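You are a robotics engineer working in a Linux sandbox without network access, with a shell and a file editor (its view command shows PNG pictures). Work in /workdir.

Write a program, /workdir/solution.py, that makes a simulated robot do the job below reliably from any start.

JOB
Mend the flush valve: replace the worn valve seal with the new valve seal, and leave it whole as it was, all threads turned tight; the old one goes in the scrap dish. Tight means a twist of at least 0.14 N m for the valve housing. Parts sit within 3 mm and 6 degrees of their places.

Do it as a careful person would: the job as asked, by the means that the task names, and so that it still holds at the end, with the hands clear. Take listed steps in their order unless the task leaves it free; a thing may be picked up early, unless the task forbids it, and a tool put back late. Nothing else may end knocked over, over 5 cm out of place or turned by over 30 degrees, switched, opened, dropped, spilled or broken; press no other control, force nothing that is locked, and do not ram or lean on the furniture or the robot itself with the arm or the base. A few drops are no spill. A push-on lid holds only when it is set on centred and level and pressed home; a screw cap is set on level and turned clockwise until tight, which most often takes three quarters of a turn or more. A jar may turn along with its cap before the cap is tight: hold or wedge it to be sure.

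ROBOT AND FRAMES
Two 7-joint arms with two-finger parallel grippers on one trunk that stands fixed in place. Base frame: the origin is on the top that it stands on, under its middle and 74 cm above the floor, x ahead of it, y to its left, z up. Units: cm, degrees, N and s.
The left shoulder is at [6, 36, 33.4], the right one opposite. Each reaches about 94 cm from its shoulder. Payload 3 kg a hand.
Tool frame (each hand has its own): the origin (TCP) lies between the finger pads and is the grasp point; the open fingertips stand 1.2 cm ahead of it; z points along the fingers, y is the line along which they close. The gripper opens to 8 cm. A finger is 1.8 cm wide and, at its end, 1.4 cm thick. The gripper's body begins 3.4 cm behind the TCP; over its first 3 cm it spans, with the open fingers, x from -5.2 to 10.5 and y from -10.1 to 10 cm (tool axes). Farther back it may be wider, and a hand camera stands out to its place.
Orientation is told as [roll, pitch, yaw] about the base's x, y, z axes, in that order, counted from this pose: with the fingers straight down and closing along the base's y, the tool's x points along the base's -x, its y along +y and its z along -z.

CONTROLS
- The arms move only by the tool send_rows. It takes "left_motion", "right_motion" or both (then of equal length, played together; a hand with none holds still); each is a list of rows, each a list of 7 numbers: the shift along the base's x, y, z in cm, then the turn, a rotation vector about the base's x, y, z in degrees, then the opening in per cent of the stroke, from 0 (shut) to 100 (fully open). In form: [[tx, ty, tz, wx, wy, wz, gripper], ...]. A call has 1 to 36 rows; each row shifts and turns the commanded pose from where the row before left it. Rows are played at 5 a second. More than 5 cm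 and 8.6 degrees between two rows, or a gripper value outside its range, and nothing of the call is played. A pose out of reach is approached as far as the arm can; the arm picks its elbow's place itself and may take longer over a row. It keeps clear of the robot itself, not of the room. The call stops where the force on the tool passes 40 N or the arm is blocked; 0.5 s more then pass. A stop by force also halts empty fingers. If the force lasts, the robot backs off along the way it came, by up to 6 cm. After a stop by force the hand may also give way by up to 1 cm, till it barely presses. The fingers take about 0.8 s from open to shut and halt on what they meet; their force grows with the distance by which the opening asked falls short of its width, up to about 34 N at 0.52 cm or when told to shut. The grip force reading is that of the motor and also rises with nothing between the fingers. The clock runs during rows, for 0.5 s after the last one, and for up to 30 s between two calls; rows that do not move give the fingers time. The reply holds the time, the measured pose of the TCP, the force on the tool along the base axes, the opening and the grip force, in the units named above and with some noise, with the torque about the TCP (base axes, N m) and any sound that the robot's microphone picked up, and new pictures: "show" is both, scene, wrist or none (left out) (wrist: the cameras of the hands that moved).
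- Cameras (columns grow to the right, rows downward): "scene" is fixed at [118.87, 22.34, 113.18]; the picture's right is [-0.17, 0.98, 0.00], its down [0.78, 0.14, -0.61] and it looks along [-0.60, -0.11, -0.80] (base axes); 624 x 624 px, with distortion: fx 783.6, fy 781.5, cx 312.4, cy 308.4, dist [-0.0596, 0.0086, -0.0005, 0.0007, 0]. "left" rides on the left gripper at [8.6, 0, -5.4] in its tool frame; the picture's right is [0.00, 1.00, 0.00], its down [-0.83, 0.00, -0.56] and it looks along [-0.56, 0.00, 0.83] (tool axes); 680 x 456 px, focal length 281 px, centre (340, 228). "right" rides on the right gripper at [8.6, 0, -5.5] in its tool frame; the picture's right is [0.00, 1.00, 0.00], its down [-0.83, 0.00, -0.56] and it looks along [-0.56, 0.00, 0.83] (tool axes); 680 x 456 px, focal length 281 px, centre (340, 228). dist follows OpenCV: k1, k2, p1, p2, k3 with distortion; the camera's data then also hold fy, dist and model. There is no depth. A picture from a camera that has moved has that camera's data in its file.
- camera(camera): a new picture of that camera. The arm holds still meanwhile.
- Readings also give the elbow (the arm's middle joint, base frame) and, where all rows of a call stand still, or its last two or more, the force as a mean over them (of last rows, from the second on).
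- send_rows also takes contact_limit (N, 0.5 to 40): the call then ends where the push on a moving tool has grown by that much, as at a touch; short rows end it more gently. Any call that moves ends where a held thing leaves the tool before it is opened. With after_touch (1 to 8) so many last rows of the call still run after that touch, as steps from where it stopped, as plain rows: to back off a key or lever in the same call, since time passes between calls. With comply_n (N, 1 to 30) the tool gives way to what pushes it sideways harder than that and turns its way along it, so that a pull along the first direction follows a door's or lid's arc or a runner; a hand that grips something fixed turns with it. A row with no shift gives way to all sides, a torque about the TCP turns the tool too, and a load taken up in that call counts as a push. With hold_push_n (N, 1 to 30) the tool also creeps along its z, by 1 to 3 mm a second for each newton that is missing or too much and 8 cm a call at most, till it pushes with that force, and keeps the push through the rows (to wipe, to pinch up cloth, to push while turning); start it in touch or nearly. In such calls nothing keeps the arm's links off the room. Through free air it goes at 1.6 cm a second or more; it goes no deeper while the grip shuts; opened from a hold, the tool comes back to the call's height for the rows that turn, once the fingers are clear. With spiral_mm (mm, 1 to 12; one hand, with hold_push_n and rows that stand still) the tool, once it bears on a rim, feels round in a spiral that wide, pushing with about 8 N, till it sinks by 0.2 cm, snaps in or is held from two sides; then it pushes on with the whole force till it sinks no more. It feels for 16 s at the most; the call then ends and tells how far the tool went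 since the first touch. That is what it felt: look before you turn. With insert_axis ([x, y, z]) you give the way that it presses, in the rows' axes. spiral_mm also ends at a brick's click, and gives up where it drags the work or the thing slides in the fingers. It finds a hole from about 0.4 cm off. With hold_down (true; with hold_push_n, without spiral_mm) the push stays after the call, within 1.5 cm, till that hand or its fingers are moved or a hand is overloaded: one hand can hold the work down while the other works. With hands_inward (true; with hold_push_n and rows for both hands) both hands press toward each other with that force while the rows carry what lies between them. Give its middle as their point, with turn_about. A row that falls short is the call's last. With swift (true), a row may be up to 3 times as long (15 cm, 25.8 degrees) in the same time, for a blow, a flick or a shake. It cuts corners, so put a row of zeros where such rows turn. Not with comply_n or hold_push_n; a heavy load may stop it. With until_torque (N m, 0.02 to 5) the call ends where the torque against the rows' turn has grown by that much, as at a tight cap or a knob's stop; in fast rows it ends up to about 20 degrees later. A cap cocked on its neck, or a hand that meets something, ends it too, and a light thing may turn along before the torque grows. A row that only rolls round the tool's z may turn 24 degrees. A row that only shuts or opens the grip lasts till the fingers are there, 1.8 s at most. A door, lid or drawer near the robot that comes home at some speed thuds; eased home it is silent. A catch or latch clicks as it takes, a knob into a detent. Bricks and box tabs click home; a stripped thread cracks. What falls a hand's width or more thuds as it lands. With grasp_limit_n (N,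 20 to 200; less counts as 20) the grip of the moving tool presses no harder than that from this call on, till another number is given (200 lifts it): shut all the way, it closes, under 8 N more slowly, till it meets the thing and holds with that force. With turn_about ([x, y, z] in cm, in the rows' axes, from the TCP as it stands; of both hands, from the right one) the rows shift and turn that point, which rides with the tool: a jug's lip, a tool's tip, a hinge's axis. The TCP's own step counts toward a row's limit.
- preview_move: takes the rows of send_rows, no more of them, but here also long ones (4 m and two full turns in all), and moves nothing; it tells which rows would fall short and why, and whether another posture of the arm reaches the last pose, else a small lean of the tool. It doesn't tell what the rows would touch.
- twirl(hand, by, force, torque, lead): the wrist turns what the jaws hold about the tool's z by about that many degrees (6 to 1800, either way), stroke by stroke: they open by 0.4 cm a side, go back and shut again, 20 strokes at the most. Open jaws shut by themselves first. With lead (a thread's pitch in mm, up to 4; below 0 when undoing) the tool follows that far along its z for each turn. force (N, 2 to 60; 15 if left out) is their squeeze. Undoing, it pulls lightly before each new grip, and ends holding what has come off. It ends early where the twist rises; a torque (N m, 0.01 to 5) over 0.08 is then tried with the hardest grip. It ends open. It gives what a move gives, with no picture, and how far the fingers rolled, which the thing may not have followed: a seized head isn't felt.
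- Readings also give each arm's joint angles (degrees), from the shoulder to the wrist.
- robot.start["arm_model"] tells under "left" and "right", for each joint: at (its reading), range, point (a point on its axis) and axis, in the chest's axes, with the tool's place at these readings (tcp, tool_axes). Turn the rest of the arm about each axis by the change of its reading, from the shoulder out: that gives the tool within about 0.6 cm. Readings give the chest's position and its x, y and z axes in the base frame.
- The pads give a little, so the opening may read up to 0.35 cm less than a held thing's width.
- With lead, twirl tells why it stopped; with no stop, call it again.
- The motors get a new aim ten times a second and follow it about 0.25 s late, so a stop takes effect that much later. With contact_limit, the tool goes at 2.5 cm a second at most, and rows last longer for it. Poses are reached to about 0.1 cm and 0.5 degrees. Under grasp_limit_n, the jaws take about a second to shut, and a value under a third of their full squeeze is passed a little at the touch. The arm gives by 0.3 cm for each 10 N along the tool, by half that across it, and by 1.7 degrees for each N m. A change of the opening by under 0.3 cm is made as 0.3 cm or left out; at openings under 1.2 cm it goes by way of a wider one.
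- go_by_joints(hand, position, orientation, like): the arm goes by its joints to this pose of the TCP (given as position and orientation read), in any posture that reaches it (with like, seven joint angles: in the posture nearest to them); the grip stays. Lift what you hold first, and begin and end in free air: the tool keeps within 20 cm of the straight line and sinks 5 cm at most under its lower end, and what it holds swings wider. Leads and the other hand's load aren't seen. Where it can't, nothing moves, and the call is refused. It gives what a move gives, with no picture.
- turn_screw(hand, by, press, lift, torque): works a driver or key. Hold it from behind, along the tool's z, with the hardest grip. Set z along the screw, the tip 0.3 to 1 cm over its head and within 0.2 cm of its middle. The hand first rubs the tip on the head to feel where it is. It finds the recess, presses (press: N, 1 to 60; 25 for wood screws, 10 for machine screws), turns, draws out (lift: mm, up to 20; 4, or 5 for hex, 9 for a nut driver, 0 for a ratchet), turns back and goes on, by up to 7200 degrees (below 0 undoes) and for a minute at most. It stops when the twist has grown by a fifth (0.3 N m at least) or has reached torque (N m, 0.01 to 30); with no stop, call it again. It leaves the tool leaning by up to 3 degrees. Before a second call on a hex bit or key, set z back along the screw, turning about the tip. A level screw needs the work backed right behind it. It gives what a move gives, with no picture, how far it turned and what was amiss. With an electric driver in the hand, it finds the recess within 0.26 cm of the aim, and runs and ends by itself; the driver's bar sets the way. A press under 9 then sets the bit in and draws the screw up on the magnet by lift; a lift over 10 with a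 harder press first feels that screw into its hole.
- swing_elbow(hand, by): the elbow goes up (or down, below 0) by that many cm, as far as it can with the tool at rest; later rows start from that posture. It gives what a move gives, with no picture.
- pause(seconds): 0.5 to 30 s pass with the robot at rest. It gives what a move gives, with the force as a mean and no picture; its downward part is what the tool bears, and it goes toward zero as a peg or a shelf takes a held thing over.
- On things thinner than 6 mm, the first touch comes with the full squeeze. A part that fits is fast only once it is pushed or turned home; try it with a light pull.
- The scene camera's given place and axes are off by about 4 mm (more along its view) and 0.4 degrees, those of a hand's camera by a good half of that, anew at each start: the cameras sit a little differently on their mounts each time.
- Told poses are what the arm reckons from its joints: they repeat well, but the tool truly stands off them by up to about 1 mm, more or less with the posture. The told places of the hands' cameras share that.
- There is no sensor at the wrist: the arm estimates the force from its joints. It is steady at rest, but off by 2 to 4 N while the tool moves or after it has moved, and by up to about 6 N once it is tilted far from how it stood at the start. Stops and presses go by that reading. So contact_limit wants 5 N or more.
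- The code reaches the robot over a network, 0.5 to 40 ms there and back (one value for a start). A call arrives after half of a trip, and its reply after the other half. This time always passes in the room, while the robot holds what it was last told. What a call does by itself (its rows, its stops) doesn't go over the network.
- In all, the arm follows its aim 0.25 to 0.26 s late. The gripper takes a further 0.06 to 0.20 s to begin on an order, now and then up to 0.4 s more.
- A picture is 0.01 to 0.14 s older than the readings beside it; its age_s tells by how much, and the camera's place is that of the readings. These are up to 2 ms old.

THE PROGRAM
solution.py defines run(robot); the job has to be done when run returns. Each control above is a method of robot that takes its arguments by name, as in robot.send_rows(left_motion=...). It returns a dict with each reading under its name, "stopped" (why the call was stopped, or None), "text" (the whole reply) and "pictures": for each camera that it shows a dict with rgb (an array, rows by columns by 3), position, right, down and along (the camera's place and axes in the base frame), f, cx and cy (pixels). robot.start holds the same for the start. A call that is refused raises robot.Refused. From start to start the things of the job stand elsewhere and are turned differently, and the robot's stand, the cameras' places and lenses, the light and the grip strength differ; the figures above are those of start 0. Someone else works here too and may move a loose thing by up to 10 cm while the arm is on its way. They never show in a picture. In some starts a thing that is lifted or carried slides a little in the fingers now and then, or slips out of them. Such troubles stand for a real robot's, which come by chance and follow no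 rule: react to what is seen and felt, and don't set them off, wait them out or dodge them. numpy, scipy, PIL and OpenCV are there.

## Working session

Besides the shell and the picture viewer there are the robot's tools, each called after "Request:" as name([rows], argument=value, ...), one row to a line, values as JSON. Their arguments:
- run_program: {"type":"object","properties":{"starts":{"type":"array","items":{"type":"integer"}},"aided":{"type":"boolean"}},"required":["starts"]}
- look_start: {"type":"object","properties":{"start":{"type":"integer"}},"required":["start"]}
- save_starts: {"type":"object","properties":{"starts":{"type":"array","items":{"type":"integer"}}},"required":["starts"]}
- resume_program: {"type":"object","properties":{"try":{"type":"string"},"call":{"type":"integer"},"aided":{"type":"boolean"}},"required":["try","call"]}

Start 0 reads:
clock: 0.0
left_position: [49.66, 45.37, 34.51]
left_orientation: [0.0, 0.0, 0.1]
left_force: [0.0, 0.0, 0.0]
left_ft_torque: [0.0, 0.0, 0.0]
left_gripper_width: 7.99
left_grasp_force: 0.1
left_joint angles: [-13.1, -18.0, 1.0, 136.1, 0.3, 61.9, -12.3]
left_elbow: [4.21, 35.39, 66.01]
right_position: [53.97, -9.18, 28.98]
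right_orientation: [0.0, 0.0, 0.0]
right_force: [0.0, 0.0, 0.0]
right_ft_torque: [0.0, 0.0, 0.0]
right_gripper_width: 7.99
right_grasp_force: 0.1
right_joint angles: [24.1, 2.8, 5.1, 121.5, -0.3, 55.6, 29.4]
right_elbow: [14.6, -31.28, 64.6]
chest position: [0.01, 0.0, 33.38]
chest axes: [[1.0, 0.0002, 0.0], [-0.0002, 1.0, 0.0], [0.0, 0.0, 1.0]]
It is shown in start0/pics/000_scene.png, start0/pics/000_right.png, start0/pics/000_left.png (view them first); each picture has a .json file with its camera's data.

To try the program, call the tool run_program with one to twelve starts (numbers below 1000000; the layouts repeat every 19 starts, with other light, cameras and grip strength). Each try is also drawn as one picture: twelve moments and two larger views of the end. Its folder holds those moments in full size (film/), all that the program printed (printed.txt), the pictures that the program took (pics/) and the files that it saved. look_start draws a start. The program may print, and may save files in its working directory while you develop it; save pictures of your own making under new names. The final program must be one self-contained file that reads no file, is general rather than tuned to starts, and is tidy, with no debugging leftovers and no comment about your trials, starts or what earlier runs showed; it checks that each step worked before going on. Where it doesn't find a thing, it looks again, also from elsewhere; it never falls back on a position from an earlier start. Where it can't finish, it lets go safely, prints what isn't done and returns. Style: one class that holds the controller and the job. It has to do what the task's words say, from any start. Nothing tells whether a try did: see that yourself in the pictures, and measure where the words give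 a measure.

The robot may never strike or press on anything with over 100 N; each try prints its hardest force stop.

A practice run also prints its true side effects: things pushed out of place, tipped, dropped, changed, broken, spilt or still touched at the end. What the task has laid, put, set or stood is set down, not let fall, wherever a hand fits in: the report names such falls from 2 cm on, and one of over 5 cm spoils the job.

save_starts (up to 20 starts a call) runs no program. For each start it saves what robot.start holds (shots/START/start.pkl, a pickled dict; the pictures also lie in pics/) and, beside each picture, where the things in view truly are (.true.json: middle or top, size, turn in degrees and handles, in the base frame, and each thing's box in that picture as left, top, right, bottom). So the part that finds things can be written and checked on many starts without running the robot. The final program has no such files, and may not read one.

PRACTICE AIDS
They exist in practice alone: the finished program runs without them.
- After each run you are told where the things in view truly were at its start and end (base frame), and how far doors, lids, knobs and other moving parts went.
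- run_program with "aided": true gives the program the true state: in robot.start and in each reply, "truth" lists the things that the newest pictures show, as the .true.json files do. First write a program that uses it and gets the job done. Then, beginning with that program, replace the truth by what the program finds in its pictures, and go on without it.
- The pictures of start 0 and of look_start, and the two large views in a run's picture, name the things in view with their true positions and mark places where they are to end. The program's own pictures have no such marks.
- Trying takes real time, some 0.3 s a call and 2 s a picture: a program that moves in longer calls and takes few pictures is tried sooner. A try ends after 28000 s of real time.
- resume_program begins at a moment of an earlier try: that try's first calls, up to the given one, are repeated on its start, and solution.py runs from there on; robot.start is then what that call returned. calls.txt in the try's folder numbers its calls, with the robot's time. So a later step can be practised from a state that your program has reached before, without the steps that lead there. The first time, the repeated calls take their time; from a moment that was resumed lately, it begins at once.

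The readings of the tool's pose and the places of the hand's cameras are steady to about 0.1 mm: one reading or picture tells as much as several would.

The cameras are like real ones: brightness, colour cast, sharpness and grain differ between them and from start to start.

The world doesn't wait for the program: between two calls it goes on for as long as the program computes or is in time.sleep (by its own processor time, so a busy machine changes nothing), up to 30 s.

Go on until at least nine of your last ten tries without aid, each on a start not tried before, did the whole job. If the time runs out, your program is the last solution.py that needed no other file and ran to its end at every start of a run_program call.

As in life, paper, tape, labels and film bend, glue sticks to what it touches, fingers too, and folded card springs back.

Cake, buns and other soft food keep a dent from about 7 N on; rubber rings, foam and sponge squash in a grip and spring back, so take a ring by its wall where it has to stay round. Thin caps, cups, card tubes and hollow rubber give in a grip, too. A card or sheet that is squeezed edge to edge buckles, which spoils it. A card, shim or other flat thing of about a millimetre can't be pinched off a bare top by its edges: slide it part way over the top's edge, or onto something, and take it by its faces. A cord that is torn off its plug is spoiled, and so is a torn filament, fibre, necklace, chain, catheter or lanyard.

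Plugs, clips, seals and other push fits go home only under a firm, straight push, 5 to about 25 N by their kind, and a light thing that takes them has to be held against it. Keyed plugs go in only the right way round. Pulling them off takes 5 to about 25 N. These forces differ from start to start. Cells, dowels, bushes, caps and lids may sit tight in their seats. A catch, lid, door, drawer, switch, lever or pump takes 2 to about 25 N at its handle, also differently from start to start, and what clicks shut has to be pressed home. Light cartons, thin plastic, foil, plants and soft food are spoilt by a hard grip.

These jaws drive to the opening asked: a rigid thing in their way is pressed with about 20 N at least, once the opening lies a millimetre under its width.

```bash
cd /workdir; ls -laR . | head -50; cat start0/pics/*.json; nproc; free -g; python3 -V
```

```text
.:
total 16
drwxr-xr-x  4 agent agent 4096 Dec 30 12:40 .
drwxr-xr-x 22 root  root  4096 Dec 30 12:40 ..
drwxr-xr-x  2 agent agent 4096 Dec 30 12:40 pics
drwxr-xr-x  3 agent agent 4096 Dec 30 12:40 start0

./pics:
total 8
drwxr-xr-x 2 agent agent 4096 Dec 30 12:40 .
drwxr-xr-x 4 agent agent 4096 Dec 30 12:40 ..

./start0:
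total 12
drwxr-xr-x 3 agent agent 4096 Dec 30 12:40 .
drwxr-xr-x 4 agent agent 4096 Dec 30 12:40 ..
drwxr-xr-x 2 agent agent 4096 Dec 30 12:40 pics

./start0/pics:
total 1432
drwxr-xr-x 2 agent agent   4096 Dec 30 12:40 .
drwxr-xr-x 3 agent agent   4096 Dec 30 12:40 ..
-rw-r--r-- 1 agent agent    193 Jan  1  1970 000_left.json
-rw-r--r-- 1 agent agent 460780 Jan  1  1970 000_left.png
-rw-r--r-- 1 agent agent    194 Jan  1  1970 000_right.json
-rw-r--r-- 1 agent agent 349275 Jan  1  1970 000_right.png
-rw-r--r-- 1 agent agent    275 Jan  1  1970 000_scene.json
-rw-r--r-- 1 agent agent 626716 Jan  1  1970 000_scene.png
{"position": [41.1, 45.45, 39.88], "right": [-0.0027, 1.0, -0.0022], "down": [0.8262, 0.0035, 0.5633], "along": [0.5633, -0.0004, -0.8263], "f": 281.3, "cx": 340.0, "cy": 228.0, "age_s": 0.035}{"position": [45.47, -9.22, 34.47], "right": [-0.0015, 1.0, -0.0026], "down": [0.8266, 0.0027, 0.5627], "along": [0.5627, -0.0012, -0.8266], "f": 281.3, "cx": 340.0, "cy": 228.0, "age_s": 0.018}{"position": [118.87, 22.34, 113.18], "right": [-0.1744, 0.9847, 0.0], "down": [0.7831, 0.1387, -0.6063], "along": [-0.597, -0.1057, -0.7953], "f": 783.6, "cx": 312.4, "cy": 308.4, "fy": 781.5, "dist": [-0.0596, 0.0086, -0.0005, 0.0007, 0], "model": "radial", "age_s": 0.037}2
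               total        used        free      shared  buff/cache   available
Mem:               3           0           3           0           0           3
Swap:              0           0           0
Python 3.13.15
```

View /workdir/start0/pics/000_scene.png

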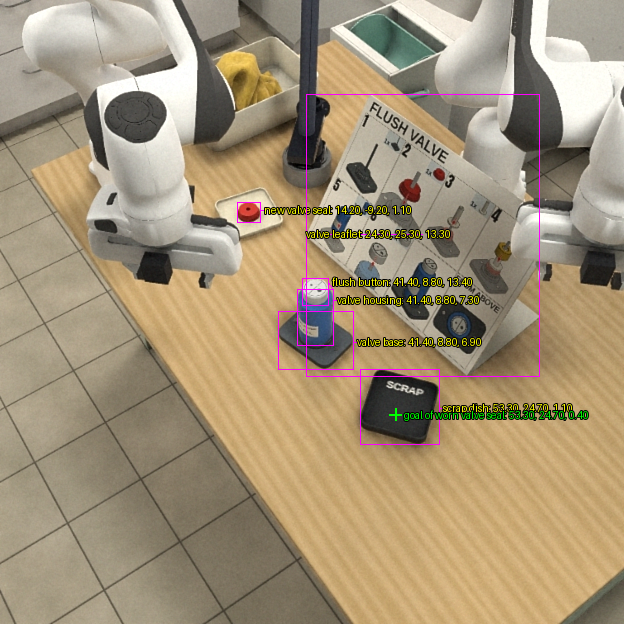

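View /workdir/start0/pics/000_right.png

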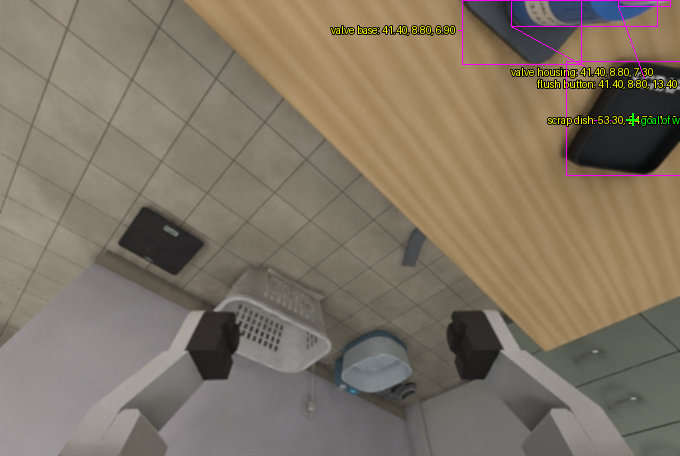

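View /workdir/start0/pics/000_left.png

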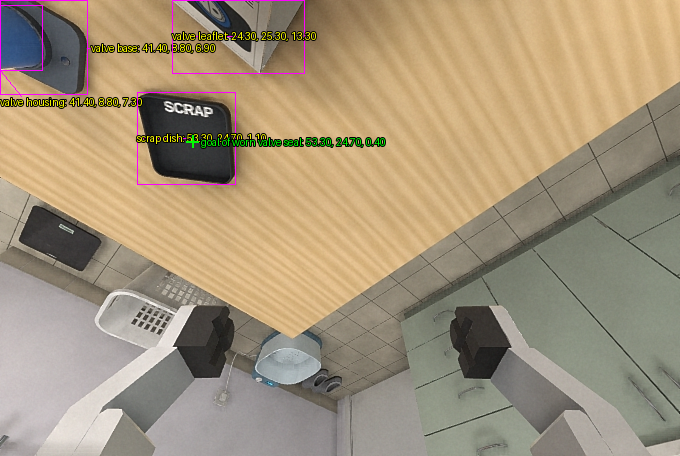

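Request:
save_starts(starts=[0,1,2,3,4,5,6,7,8,9,10,11,12,13,14,15,16,17,18])

```text
shots/0: start.pkl, pics/000_scene.true.json, pics/000_right.true.json, pics/000_left.true.json
shots/1: start.pkl, pics/000_scene.true.json, pics/000_right.true.json, pics/000_left.true.json
shots/2: start.pkl, pics/000_scene.true.json, pics/000_right.true.json, pics/000_left.true.json
shots/3: start.pkl, pics/000_scene.true.json, pics/000_right.true.json, pics/000_left.true.json
shots/4: start.pkl, pics/000_scene.true.json, pics/000_right.true.json, pics/000_left.true.json
shots/5: start.pkl, pics/000_scene.true.json, pics/000_right.true.json, pics/000_left.true.json
shots/6: start.pkl, pics/000_scene.true.json, pics/000_right.true.json, pics/000_left.true.json
shots/7: start.pkl, pics/000_scene.true.json, pics/000_right.true.json, pics/000_left.true.json
shots/8: start.pkl, pics/000_scene.true.json, pics/000_right.true.json, pics/000_left.true.json
shots/9: start.pkl, pics/000_scene.true.json, pics/000_right.true.json, pics/000_left.true.json
shots/10: start.pkl, pics/000_scene.true.json, pics/000_right.true.json, pics/000_left.true.json
shots/11: start.pkl, pics/000_scene.true.json, pics/000_right.true.json, pics/000_left.true.json
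shots/12: start.pkl, pics/000_scene.true.json, pics/000_right.true.json, pics/000_left.true.json
shots/13: start.pkl, pics/000_scene.true.json, pics/000_right.true.json, pics/000_left.true.json
shots/14: start.pkl, pics/000_scene.true.json, pics/000_right.true.json, pics/000_left.true.json
shots/15: start.pkl, pics/000_scene.true.json, pics/000_right.true.json, pics/000_left.true.json
shots/16: start.pkl, pics/000_scene.true.json, pics/000_right.true.json, pics/000_left.true.json
shots/17: start.pkl, pics/000_scene.true.json, pics/000_right.true.json, pics/000_left.true.json
shots/18: start.pkl, pics/000_scene.true.json, pics/000_right.true.json, pics/000_left.true.json
```

```bash
cd /workdir; ls -R shots/0; cat shots/0/pics/000_scene.true.json; python3 -c "
import pickle
s=pickle.load(open('shots/0/start.pkl','rb'))
for k,v in s.items():
    if k=='pictures':
        for c,p in v.items(): print(c,{a:(b if a!='rgb' else b.shape) for a,b in p.items()})
    else: print(k,repr(v))
"; pip list 2>/dev/null
```

```text
shots/0:
pics
start.pkl

shots/0/pics:
000_left.json
000_left.png
000_left.true.json
000_right.json
000_right.png
000_right.true.json
000_scene.json
000_scene.png
000_scene.true.json
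{"time_s": 0.0, "things": [{"name": "valve base", "centre": [41.4, 8.8, 6.9], "size": [11.6, 8.4, 13.8], "yaw": 59.0, "tilt": 0, "foot_top_z": [0.0, 13.8], "box": [278, 311, 353, 369]}, {"name": "new valve seal", "centre": [14.2, -9.2, 1.1], "size": [4.6, 4.4, 1.4], "yaw": 34.0, "tilt": 0, "foot_top_z": [0.4, 1.8], "box": [237, 202, 260, 222]}, {"name": "valve housing", "centre": [41.4, 8.8, 7.3], "size": [5.7, 5.7, 10.2], "yaw": 59.0, "tilt": 0, "foot_top_z": [2.2, 12.4], "box": [297, 289, 333, 345]}, {"name": "flush button", "centre": [41.4, 8.8, 13.4], "size": [4.2, 4.2, 1.9], "yaw": 59.0, "tilt": 0, "foot_top_z": [12.4, 14.3], "box": [302, 278, 328, 305]}, {"name": "scrap dish", "top": [53.3, 24.7, 0.4], "size": [10.0, 10.0], "yaw": -98.0}, {"name": "scrap dish", "centre": [53.3, 24.7, 1.1], "size": [11.0, 11.0, 2.2], "yaw": 82.0, "tilt": 0, "foot_top_z": [0.0, 2.2], "box": [360, 369, 439, 444]}, {"name": "valve leaflet", "centre": [24.3, 25.3, 13.3], "size": [42.0, 19.3, 26.5], "yaw": 50.0, "tilt": 0, "foot_top_z": [0.0, 26.5], "box": [306, 94, 539, 376]}]}stopped None
text 'clock: 0.0\nleft_position: [49.66, 45.37, 34.51]\nleft_orientation: [0.0, 0.0, 0.1]\nleft_force: [0.0, 0.0, 0.0]\nleft_ft_torque: [0.0, 0.0, 0.0]\nleft_gripper_width: 7.99\nleft_grasp_force: 0.1\nleft_joint angles: [-13.1, -18.0, 1.0, 136.1, 0.3, 61.9, -12.3]\nleft_elbow: [4.21, 35.39, 66.01]\nright_position: [53.97, -9.18, 28.98]\nright_orientation: [0.0, 0.0, 0.0]\nright_force: [0.0, 0.0, 0.0]\nright_ft_torque: [0.0, 0.0, 0.0]\nright_gripper_width: 7.99\nright_grasp_force: 0.1\nright_joint angles: [24.1, 2.8, 5.1, 121.5, -0.3, 55.6, 29.4]\nright_elbow: [14.6, -31.28, 64.6]\nchest position: [0.01, 0.0, 33.38]\nchest axes: [[1.0, 0.0002, 0.0], [-0.0002, 1.0, 0.0], [0.0, 0.0, 1.0]]'
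clock 0.0
left_position [49.66, 45.37, 34.51]
left_orientation [0.0, 0.0, 0.1]
left_force [0.0, 0.0, 0.0]
left_ft_torque [0.0, 0.0, 0.0]
left_gripper_width 7.99
left_grasp_force 0.1
left_joint angles [-13.1, -18.0, 1.0, 136.1, 0.3, 61.9, -12.3]
left_elbow [4.21, 35.39, 66.01]
right_position [53.97, -9.18, 28.98]
right_orientation [0.0, 0.0, 0.0]
right_force [0.0, 0.0, 0.0]
right_ft_torque [0.0, 0.0, 0.0]
right_gripper_width 7.99
right_grasp_force 0.1
right_joint angles [24.1, 2.8, 5.1, 121.5, -0.3, 55.6, 29.4]
right_elbow [14.6, -31.28, 64.6]
chest position [0.01, 0.0, 33.38]
chest axes [[1.0, 0.0002, 0.0], [-0.0002, 1.0, 0.0], [0.0, 0.0, 1.0]]
scene {'position': array([118.87,  22.34, 113.18]), 'right': array([-0.1744,  0.9847,  0.    ]), 'down': array([ 0.7831,  0.1387, -0.6063]), 'along': array([-0.597 , -0.1057, -0.7953]), 'f': 783.6, 'cx': 312.4, 'cy': 308.4, 'fy': 781.5, 'dist': array([-0.0596,  0.0086, -0.0005,  0.0007,  0.    ]), 'model': 'radial', 'age_s': 0.037, 'rgb': (624, 624, 3)}
right {'position': array([45.47, -9.22, 34.47]), 'right': array([-0.0015,  1.    , -0.0026]), 'down': array([0.8266, 0.0027, 0.5627]), 'along': array([ 0.5627, -0.0012, -0.8266]), 'f': 281.3, 'cx': 340.0, 'cy': 228.0, 'age_s': 0.018, 'rgb': (456, 680, 3)}
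left {'position': array([41.1 , 45.45, 39.88]), 'right': array([-0.0027,  1.    , -0.0022]), 'down': array([0.8262, 0.0035, 0.5633]), 'along': array([ 5.633e-01, -4.000e-04, -8.263e-01]), 'f': 281.3, 'cx': 340.0, 'cy': 228.0, 'age_s': 0.035, 'rgb': (456, 680, 3)}
arm_model {'left': {'at': [-13.13, -17.96, 0.97, 136.06, 0.34, 61.86, -12.31], 'range': [[-164.0, 164.0], [-99.0, 99.0], [-164.0, 164.0], [6.0, 174.0], [-164.0, 164.0], [-33.0, 179.0], [-209.0, 119.0]], 'point': [[6.0, 36.0, 0.0], [6.0, 36.0, 0.0], [-3.49, 33.79, 30.06], [4.18, 35.43, 32.61], [41.08, 43.47, 21.8], [41.08, 43.47, 21.8], [49.68, 45.36, 11.11]], 'axis': [[0.0, 0.0, -1.0], [-0.2272, 0.9739, 0.0], [0.3003, 0.0701, -0.9513], [-0.2115, 0.9774, 0.0052], [-0.8617, -0.189, 0.471], [-0.2142, 0.9768, 0.0], [-0.0007, -0.0002, 1.0]], 'slides': [False, False, False, False, False, False, False], 'tcp': [49.69, 45.36, 1.11], 'tool_axes': [[-1.0, -0.0011, -0.0007], [-0.0011, 1.0, 0.0002], [0.0007, 0.0002, -1.0]]}, 'right': {'at': [24.13, 2.85, 5.12, 121.54, -0.31, 55.63, 29.43], 'range': [[-164.0, 164.0], [-99.0, 99.0], [-164.0, 164.0], [6.0, 174.0], [-164.0, 164.0], [-33.0, 179.0], [-209.0, 119.0]], 'point': [[6.0, -36.0, 0.0], [6.0, -36.0, 0.0], [7.43, -35.36, 31.56], [14.62, -31.33, 31.16], [46.31, -13.51, 16.28], [46.31, -13.51, 16.28], [53.97, -9.19, 5.58]], 'axis': [[0.0, 0.0, 1.0], [-0.4089, 0.9126, 0.0], [0.0454, 0.0203, 0.9988], [-0.4885, 0.8725, 0.0044], [0.7189, 0.4054, -0.5646], [-0.4913, 0.871, -0.0001], [0.0, -0.0001, -1.0]], 'slides': [False, False, False, False, False, False, False], 'tcp': [53.97, -9.19, -4.42], 'tool_axes': [[-1.0, 0.0001, 0.0], [0.0001, 1.0, -0.0001], [0.0, -0.0001, -1.0]]}}
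```

```bash
cd /workdir; mkdir -p tmp; python3 -c "
import pickle,numpy as np,cv2
ims=[]
for i in range(19):
    s=pickle.load(open(f'shots/{i}/start.pkl','rb'))
    im=s['pictures']['scene']['rgb'][:,:,::-1].copy()
    cv2.putText(im,str(i),(10,40),0,1.3,(0,0,255),3)
    ims.append(im)
ims.append(ims[0]*0)
for k in range(0,20,6):
    g=ims[k:k+6]
    while len(g)<6: g.append(ims[-1])
    cv2.imwrite(f'tmp/m{k//6}.png',np.vstack([np.hstack(g[:3]),np.hstack(g[3:])]))
im=ims[0][80:390,290:550]
cv2.imwrite('tmp/leaf.png',cv2.resize(im,None,fx=4,fy=4,interpolation=cv2.INTER_CUBIC))
"
```

```text
(no output)
```

View /workdir/tmp/leaf.png

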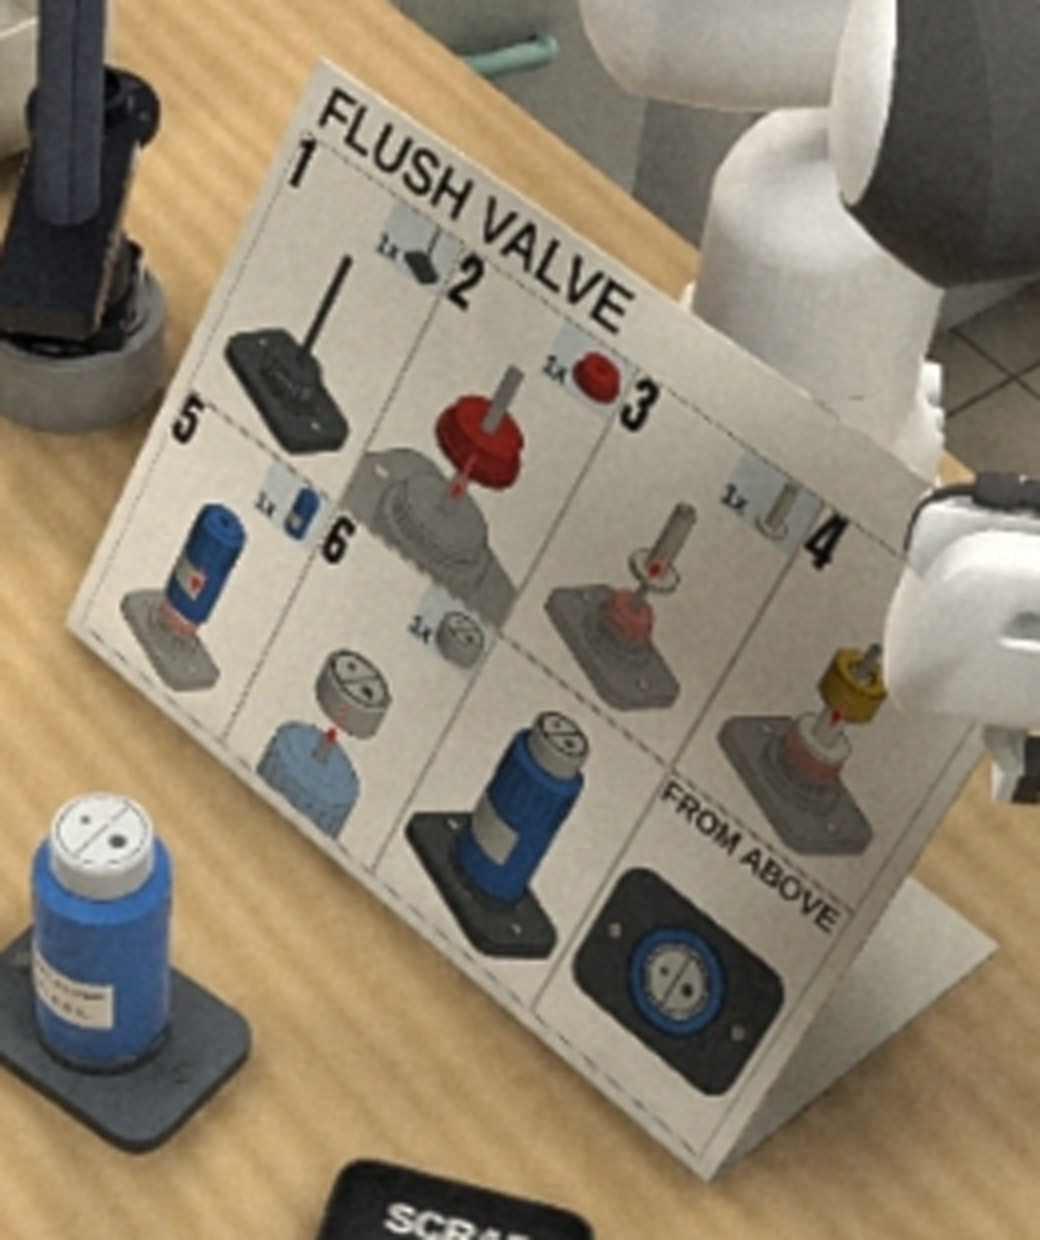

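View /workdir/tmp/m0.png

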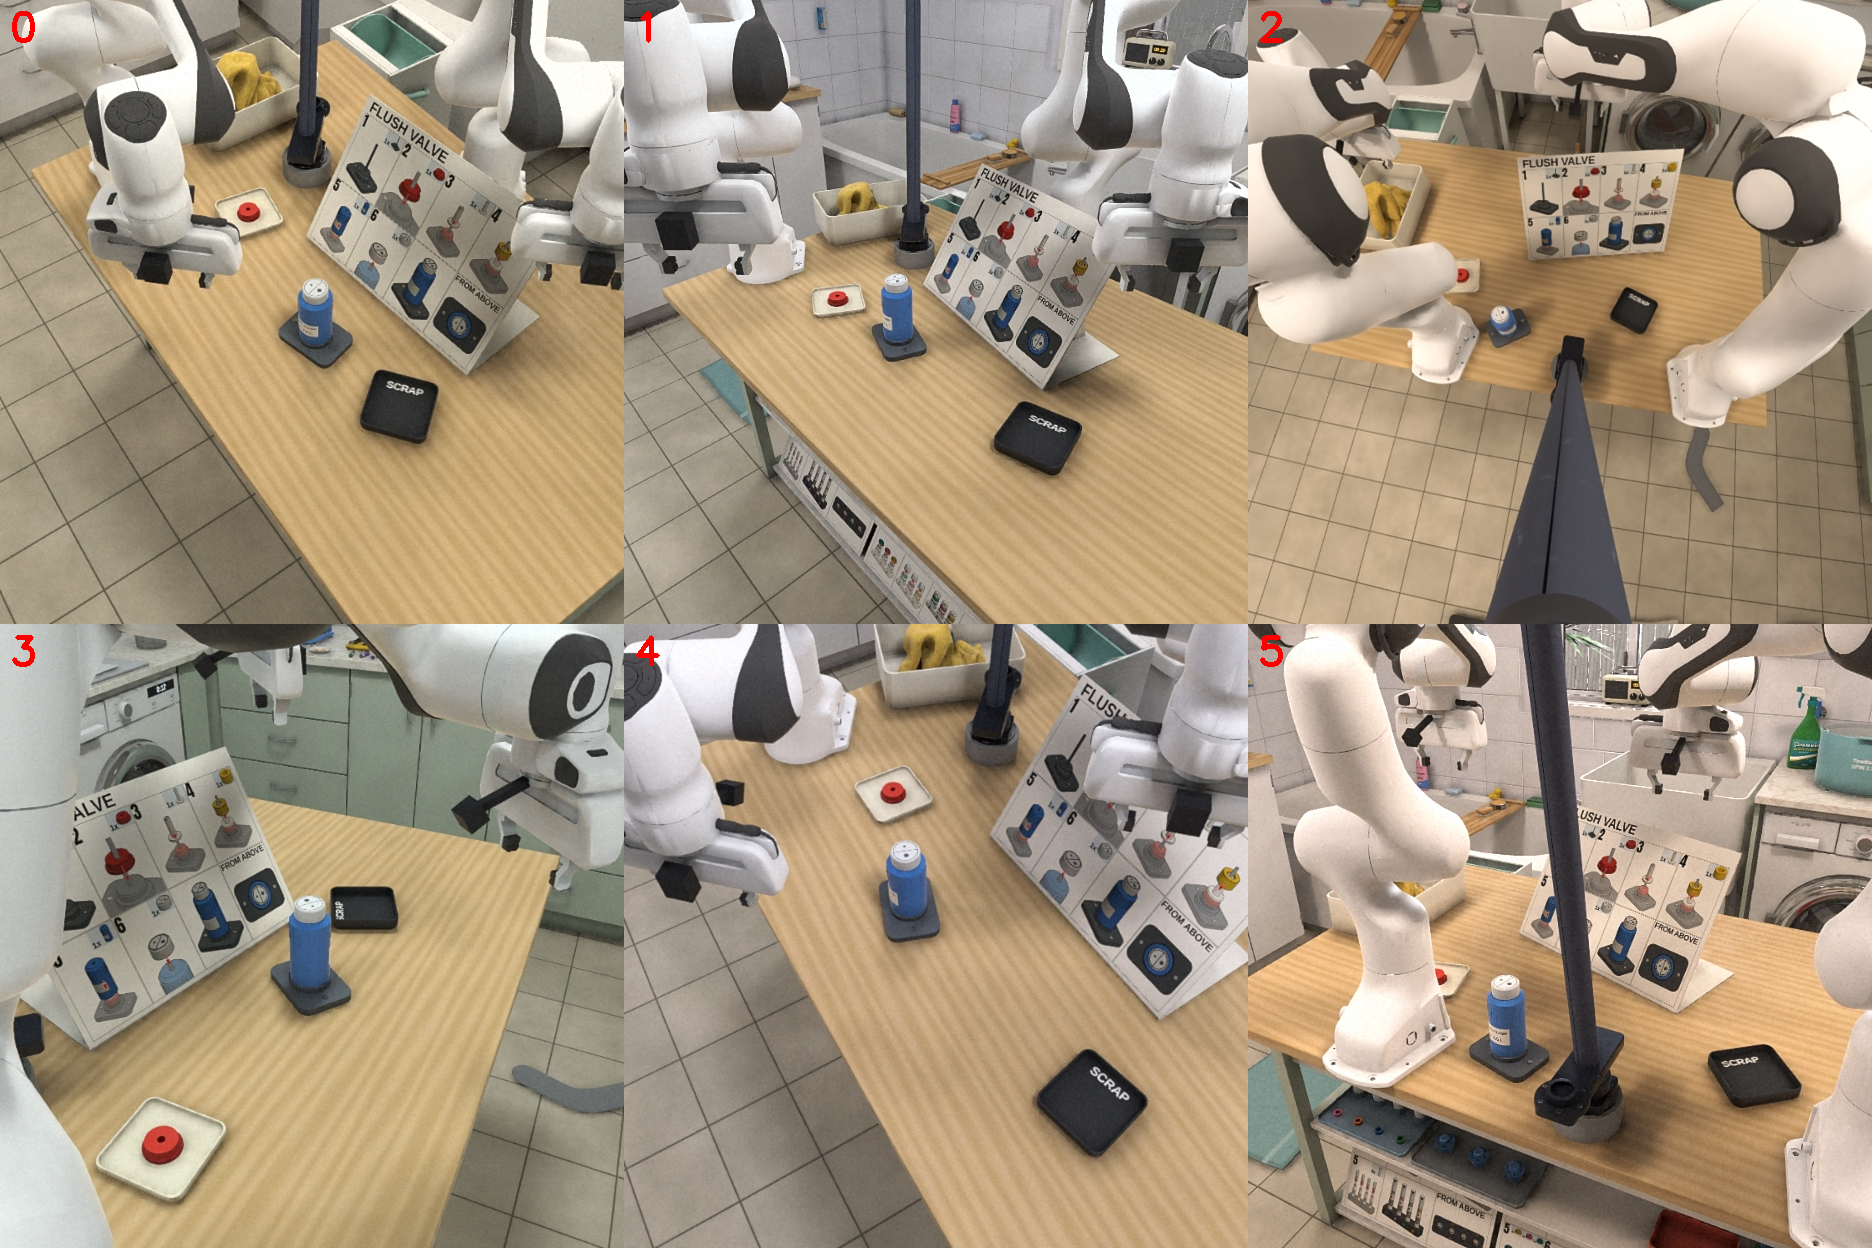

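View /workdir/tmp/m1.png

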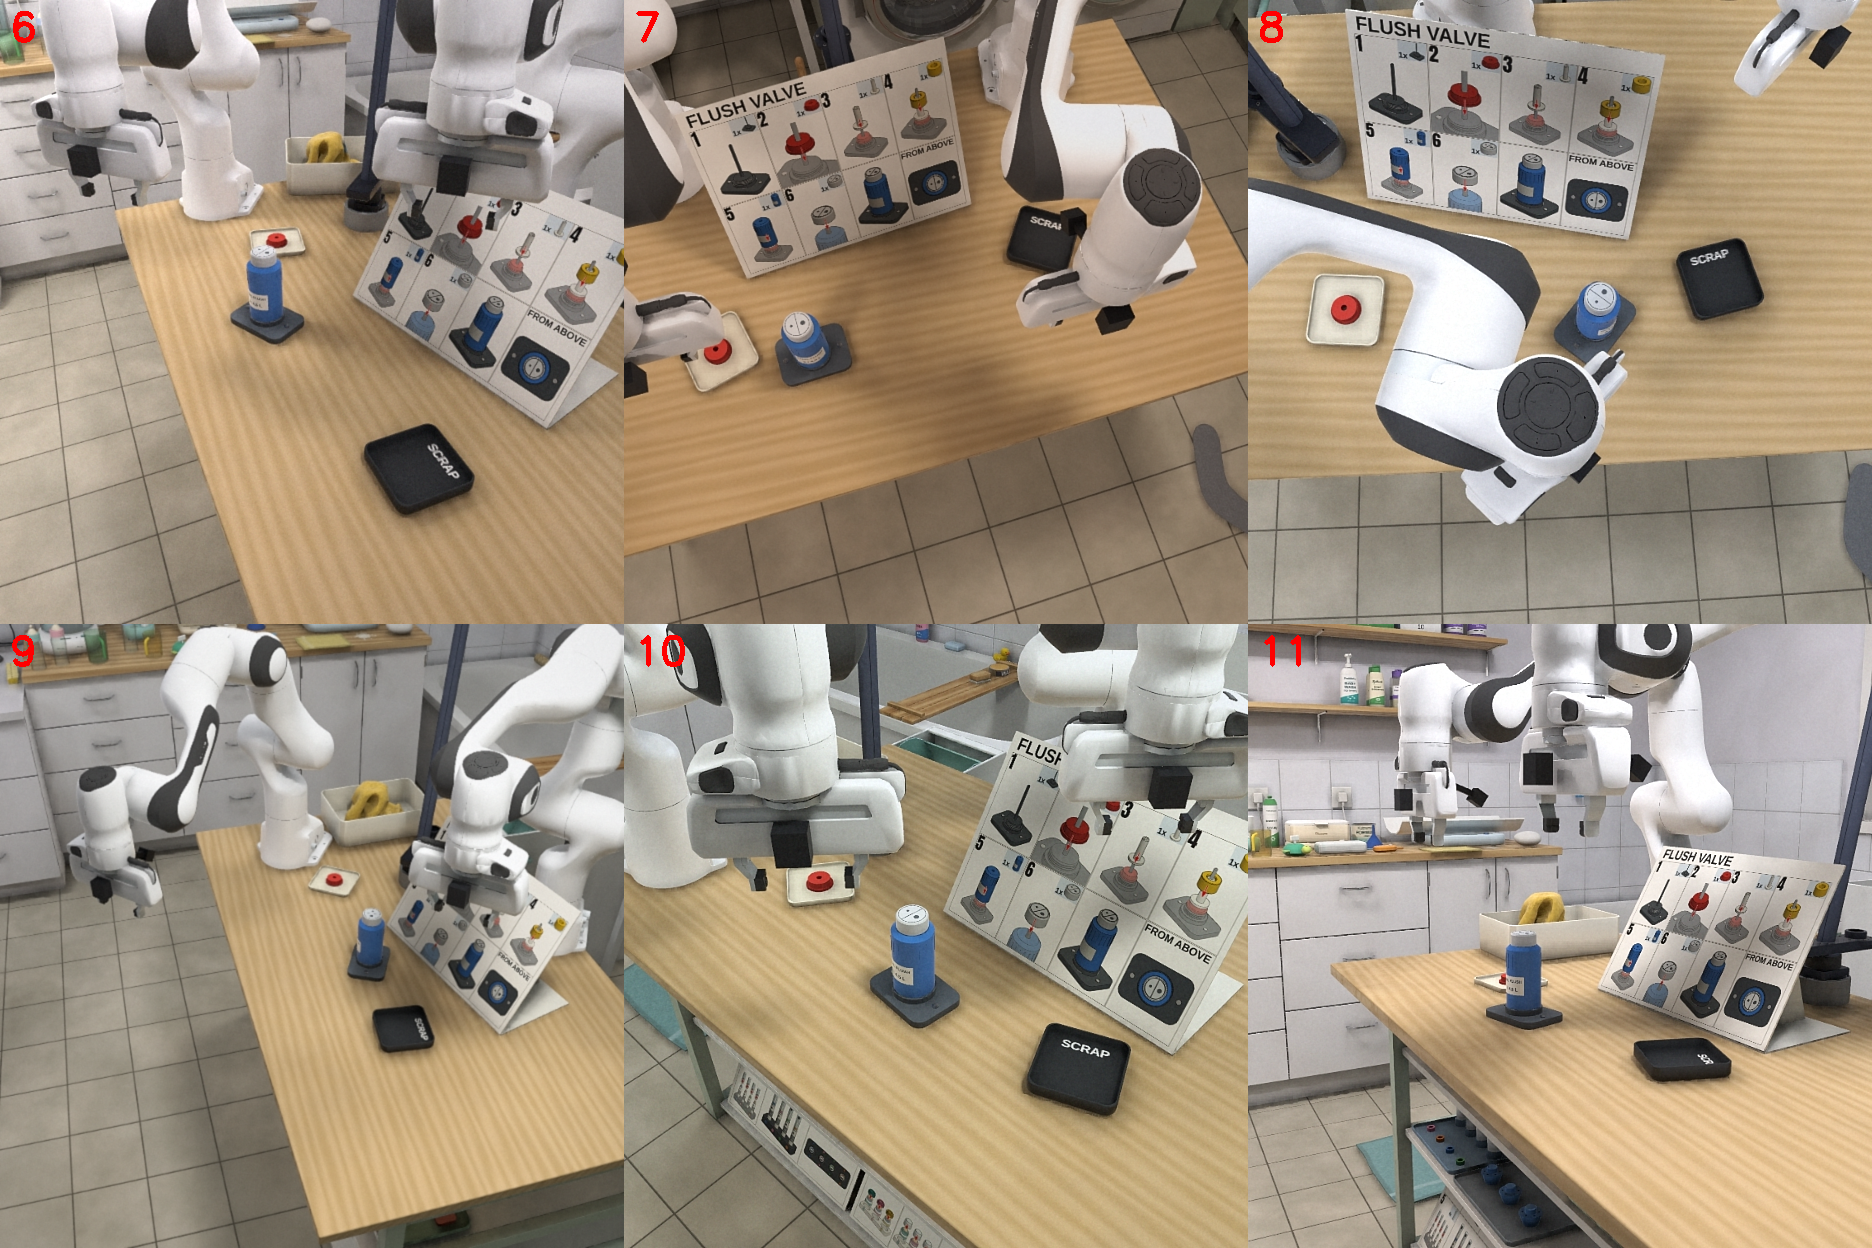

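View /workdir/tmp/m2.png

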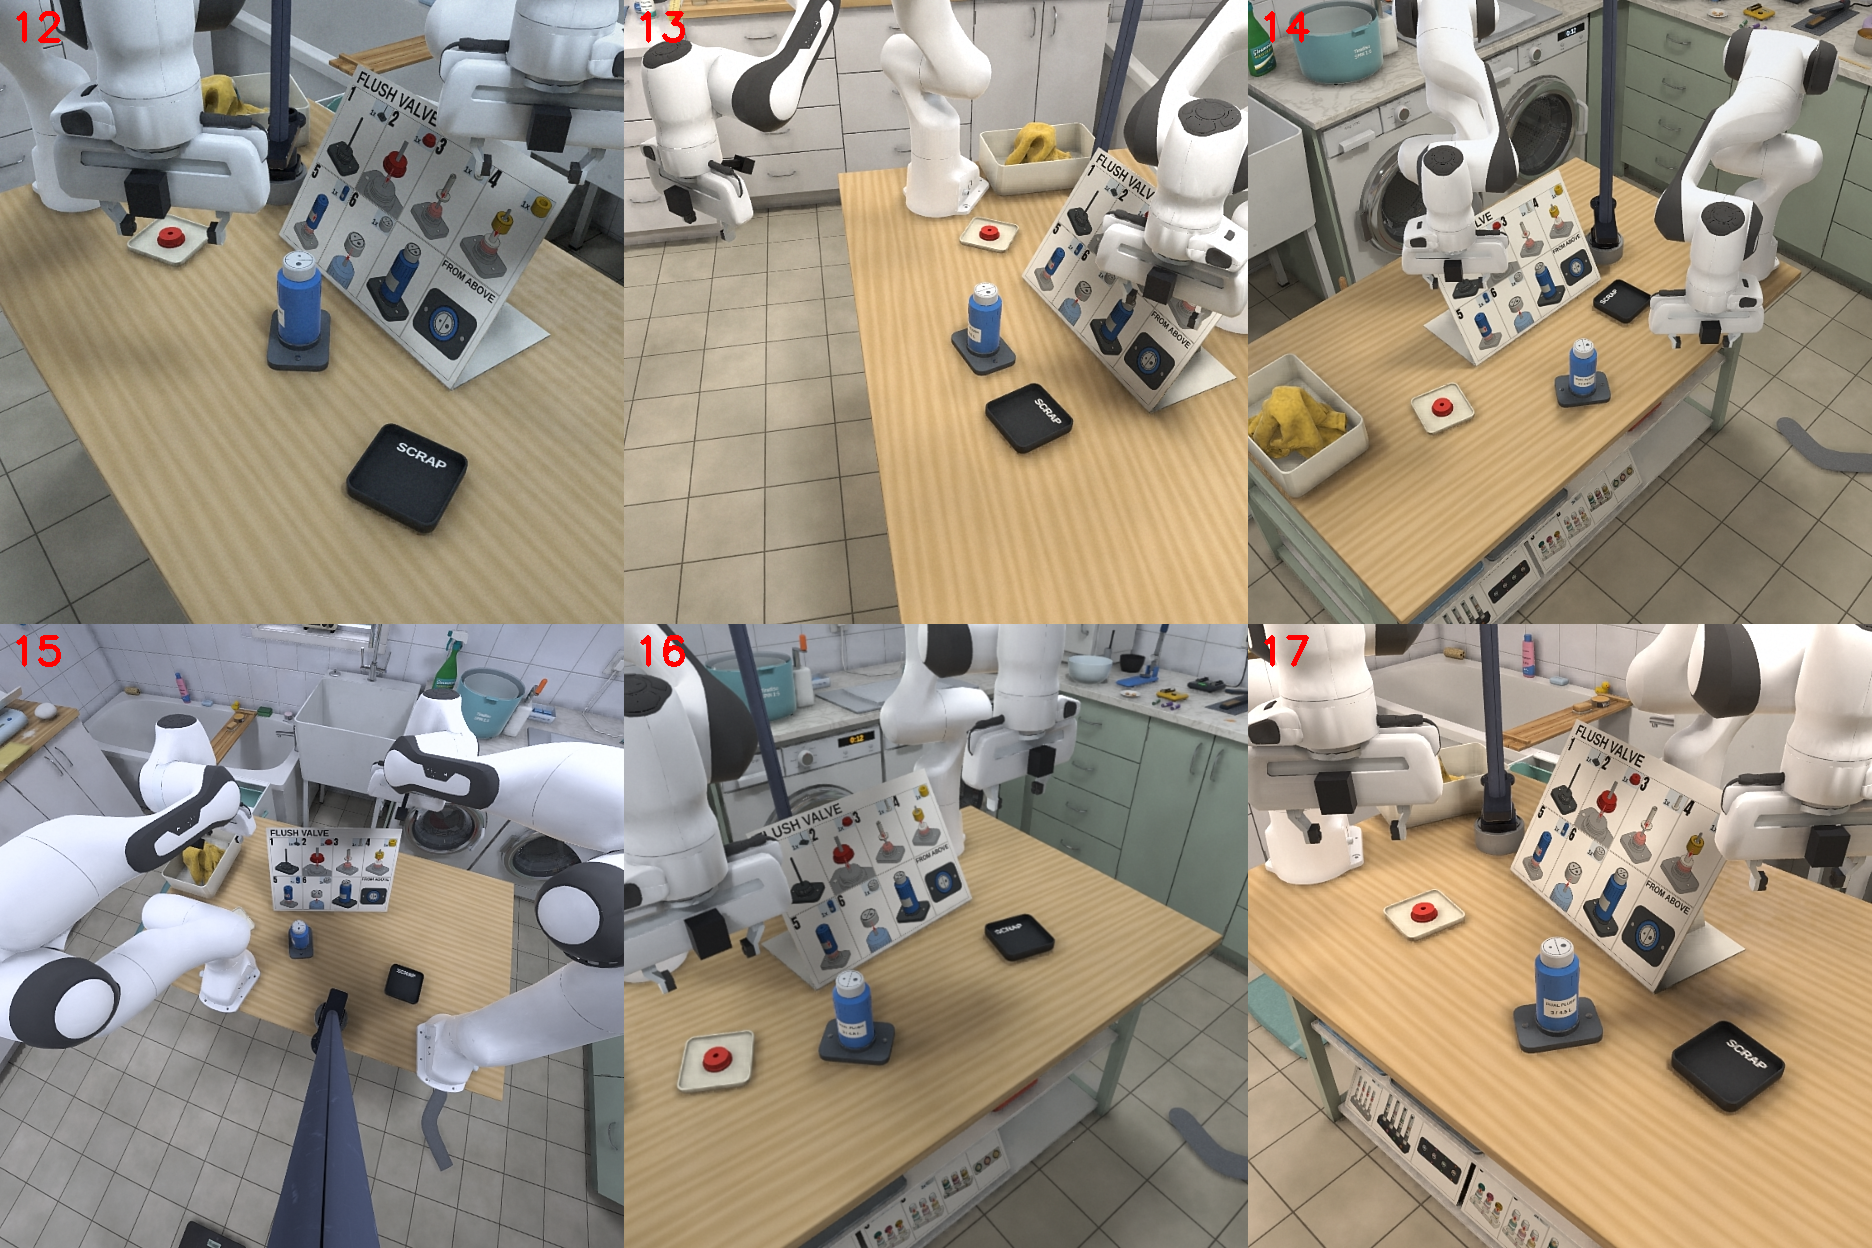

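```bash
cd /workdir; python3 -c "
import pickle,json,numpy as np
for i in range(19):
    s=pickle.load(open(f'shots/{i}/start.pkl','rb'))
    T={}
    for c in ['scene','left','right']:
        for t in json.load(open(f'shots/{i}/pics/000_{c}.true.json'))['things']:
            if 'centre' in t: T[t['name']]=t
    print(i,'L',s['left_position'],'R',s['right_position'],'cam',s['pictures']['scene']['position'], s['arm_model']['left']['point'][0], s['chest position'])
    for k,t in T.items(): print('    ',k,t['centre'],t['size'],t['yaw'],t['foot_top_z'])
"; python3 -c "import scipy,cv2,numpy;print(scipy.__version__,cv2.__version__,numpy.__version__)"
```

```text
0 L [49.66, 45.37, 34.51] R [53.97, -9.18, 28.98] cam [118.87  22.34 113.18] [6.0, 36.0, 0.0] [0.01, 0.0, 33.38]
     valve base [41.4, 8.8, 6.9] [11.6, 8.4, 13.8] 59.0 [0.0, 13.8]
     new valve seal [14.2, -9.2, 1.1] [4.6, 4.4, 1.4] 34.0 [0.4, 1.8]
     valve housing [41.4, 8.8, 7.3] [5.7, 5.7, 10.2] 59.0 [2.2, 12.4]
     flush button [41.4, 8.8, 13.4] [4.2, 4.2, 1.9] 59.0 [12.4, 14.3]
     scrap dish [53.3, 24.7, 1.1] [11.0, 11.0, 2.2] 82.0 [0.0, 2.2]
     valve leaflet [24.3, 25.3, 13.3] [42.0, 19.3, 26.5] 50.0 [0.0, 26.5]
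1 L [55.81, 37.37, 27.23] R [62.61, -21.27, 32.82] cam [118.53   8.33  63.83] [6.0, 36.0, 0.0] [-0.01, -0.0, 33.42]
     valve base [34.0, -1.1, 6.9] [11.6, 8.4, 13.8] 23.0 [0.0, 13.8]
     new valve seal [20.2, -15.6, 1.1] [4.6, 4.4, 1.4] 16.0 [0.4, 1.8]
     valve housing [34.0, -1.1, 7.3] [5.7, 5.7, 10.2] 23.0 [2.2, 12.4]
     flush button [34.0, -1.1, 13.4] [4.2, 4.2, 1.9] 23.0 [12.4, 14.3]
     scrap dish [59.7, 22.8, 1.1] [11.0, 11.0, 2.2] 59.0 [0.0, 2.2]
     valve leaflet [25.1, 22.1, 13.3] [42.0, 19.3, 26.5] 32.0 [0.0, 26.5]
2 L [37.75, 55.49, 28.64] R [55.49, 6.99, 34.36] cam [-10.83   0.87  88.32] [6.0, 36.0, 0.0] [-0.01, 0.0, 33.4]
     valve base [9.1, 18.9, 6.9] [11.6, 8.4, 13.8] -55.0 [0.0, 13.8]
     new valve seal [22.7, 36.3, 1.1] [4.6, 4.4, 1.4] -78.0 [0.4, 1.8]
     valve housing [9.1, 18.9, 7.3] [5.7, 5.7, 10.2] -55.0 [2.2, 12.4]
     flush button [9.1, 18.9, 13.4] [4.2, 4.2, 1.9] -55.0 [12.4, 14.3]
1.16.1 4.12.0 2.3.5Traceback (most recent call last):
  File "<string>", line 10, in <module>
    for k,t in T.items(): print('    ',k,t['centre'],t['size'],t['yaw'],t['foot_top_z'])
                                                     ~^^^^^^^^
KeyError: 'size'
```

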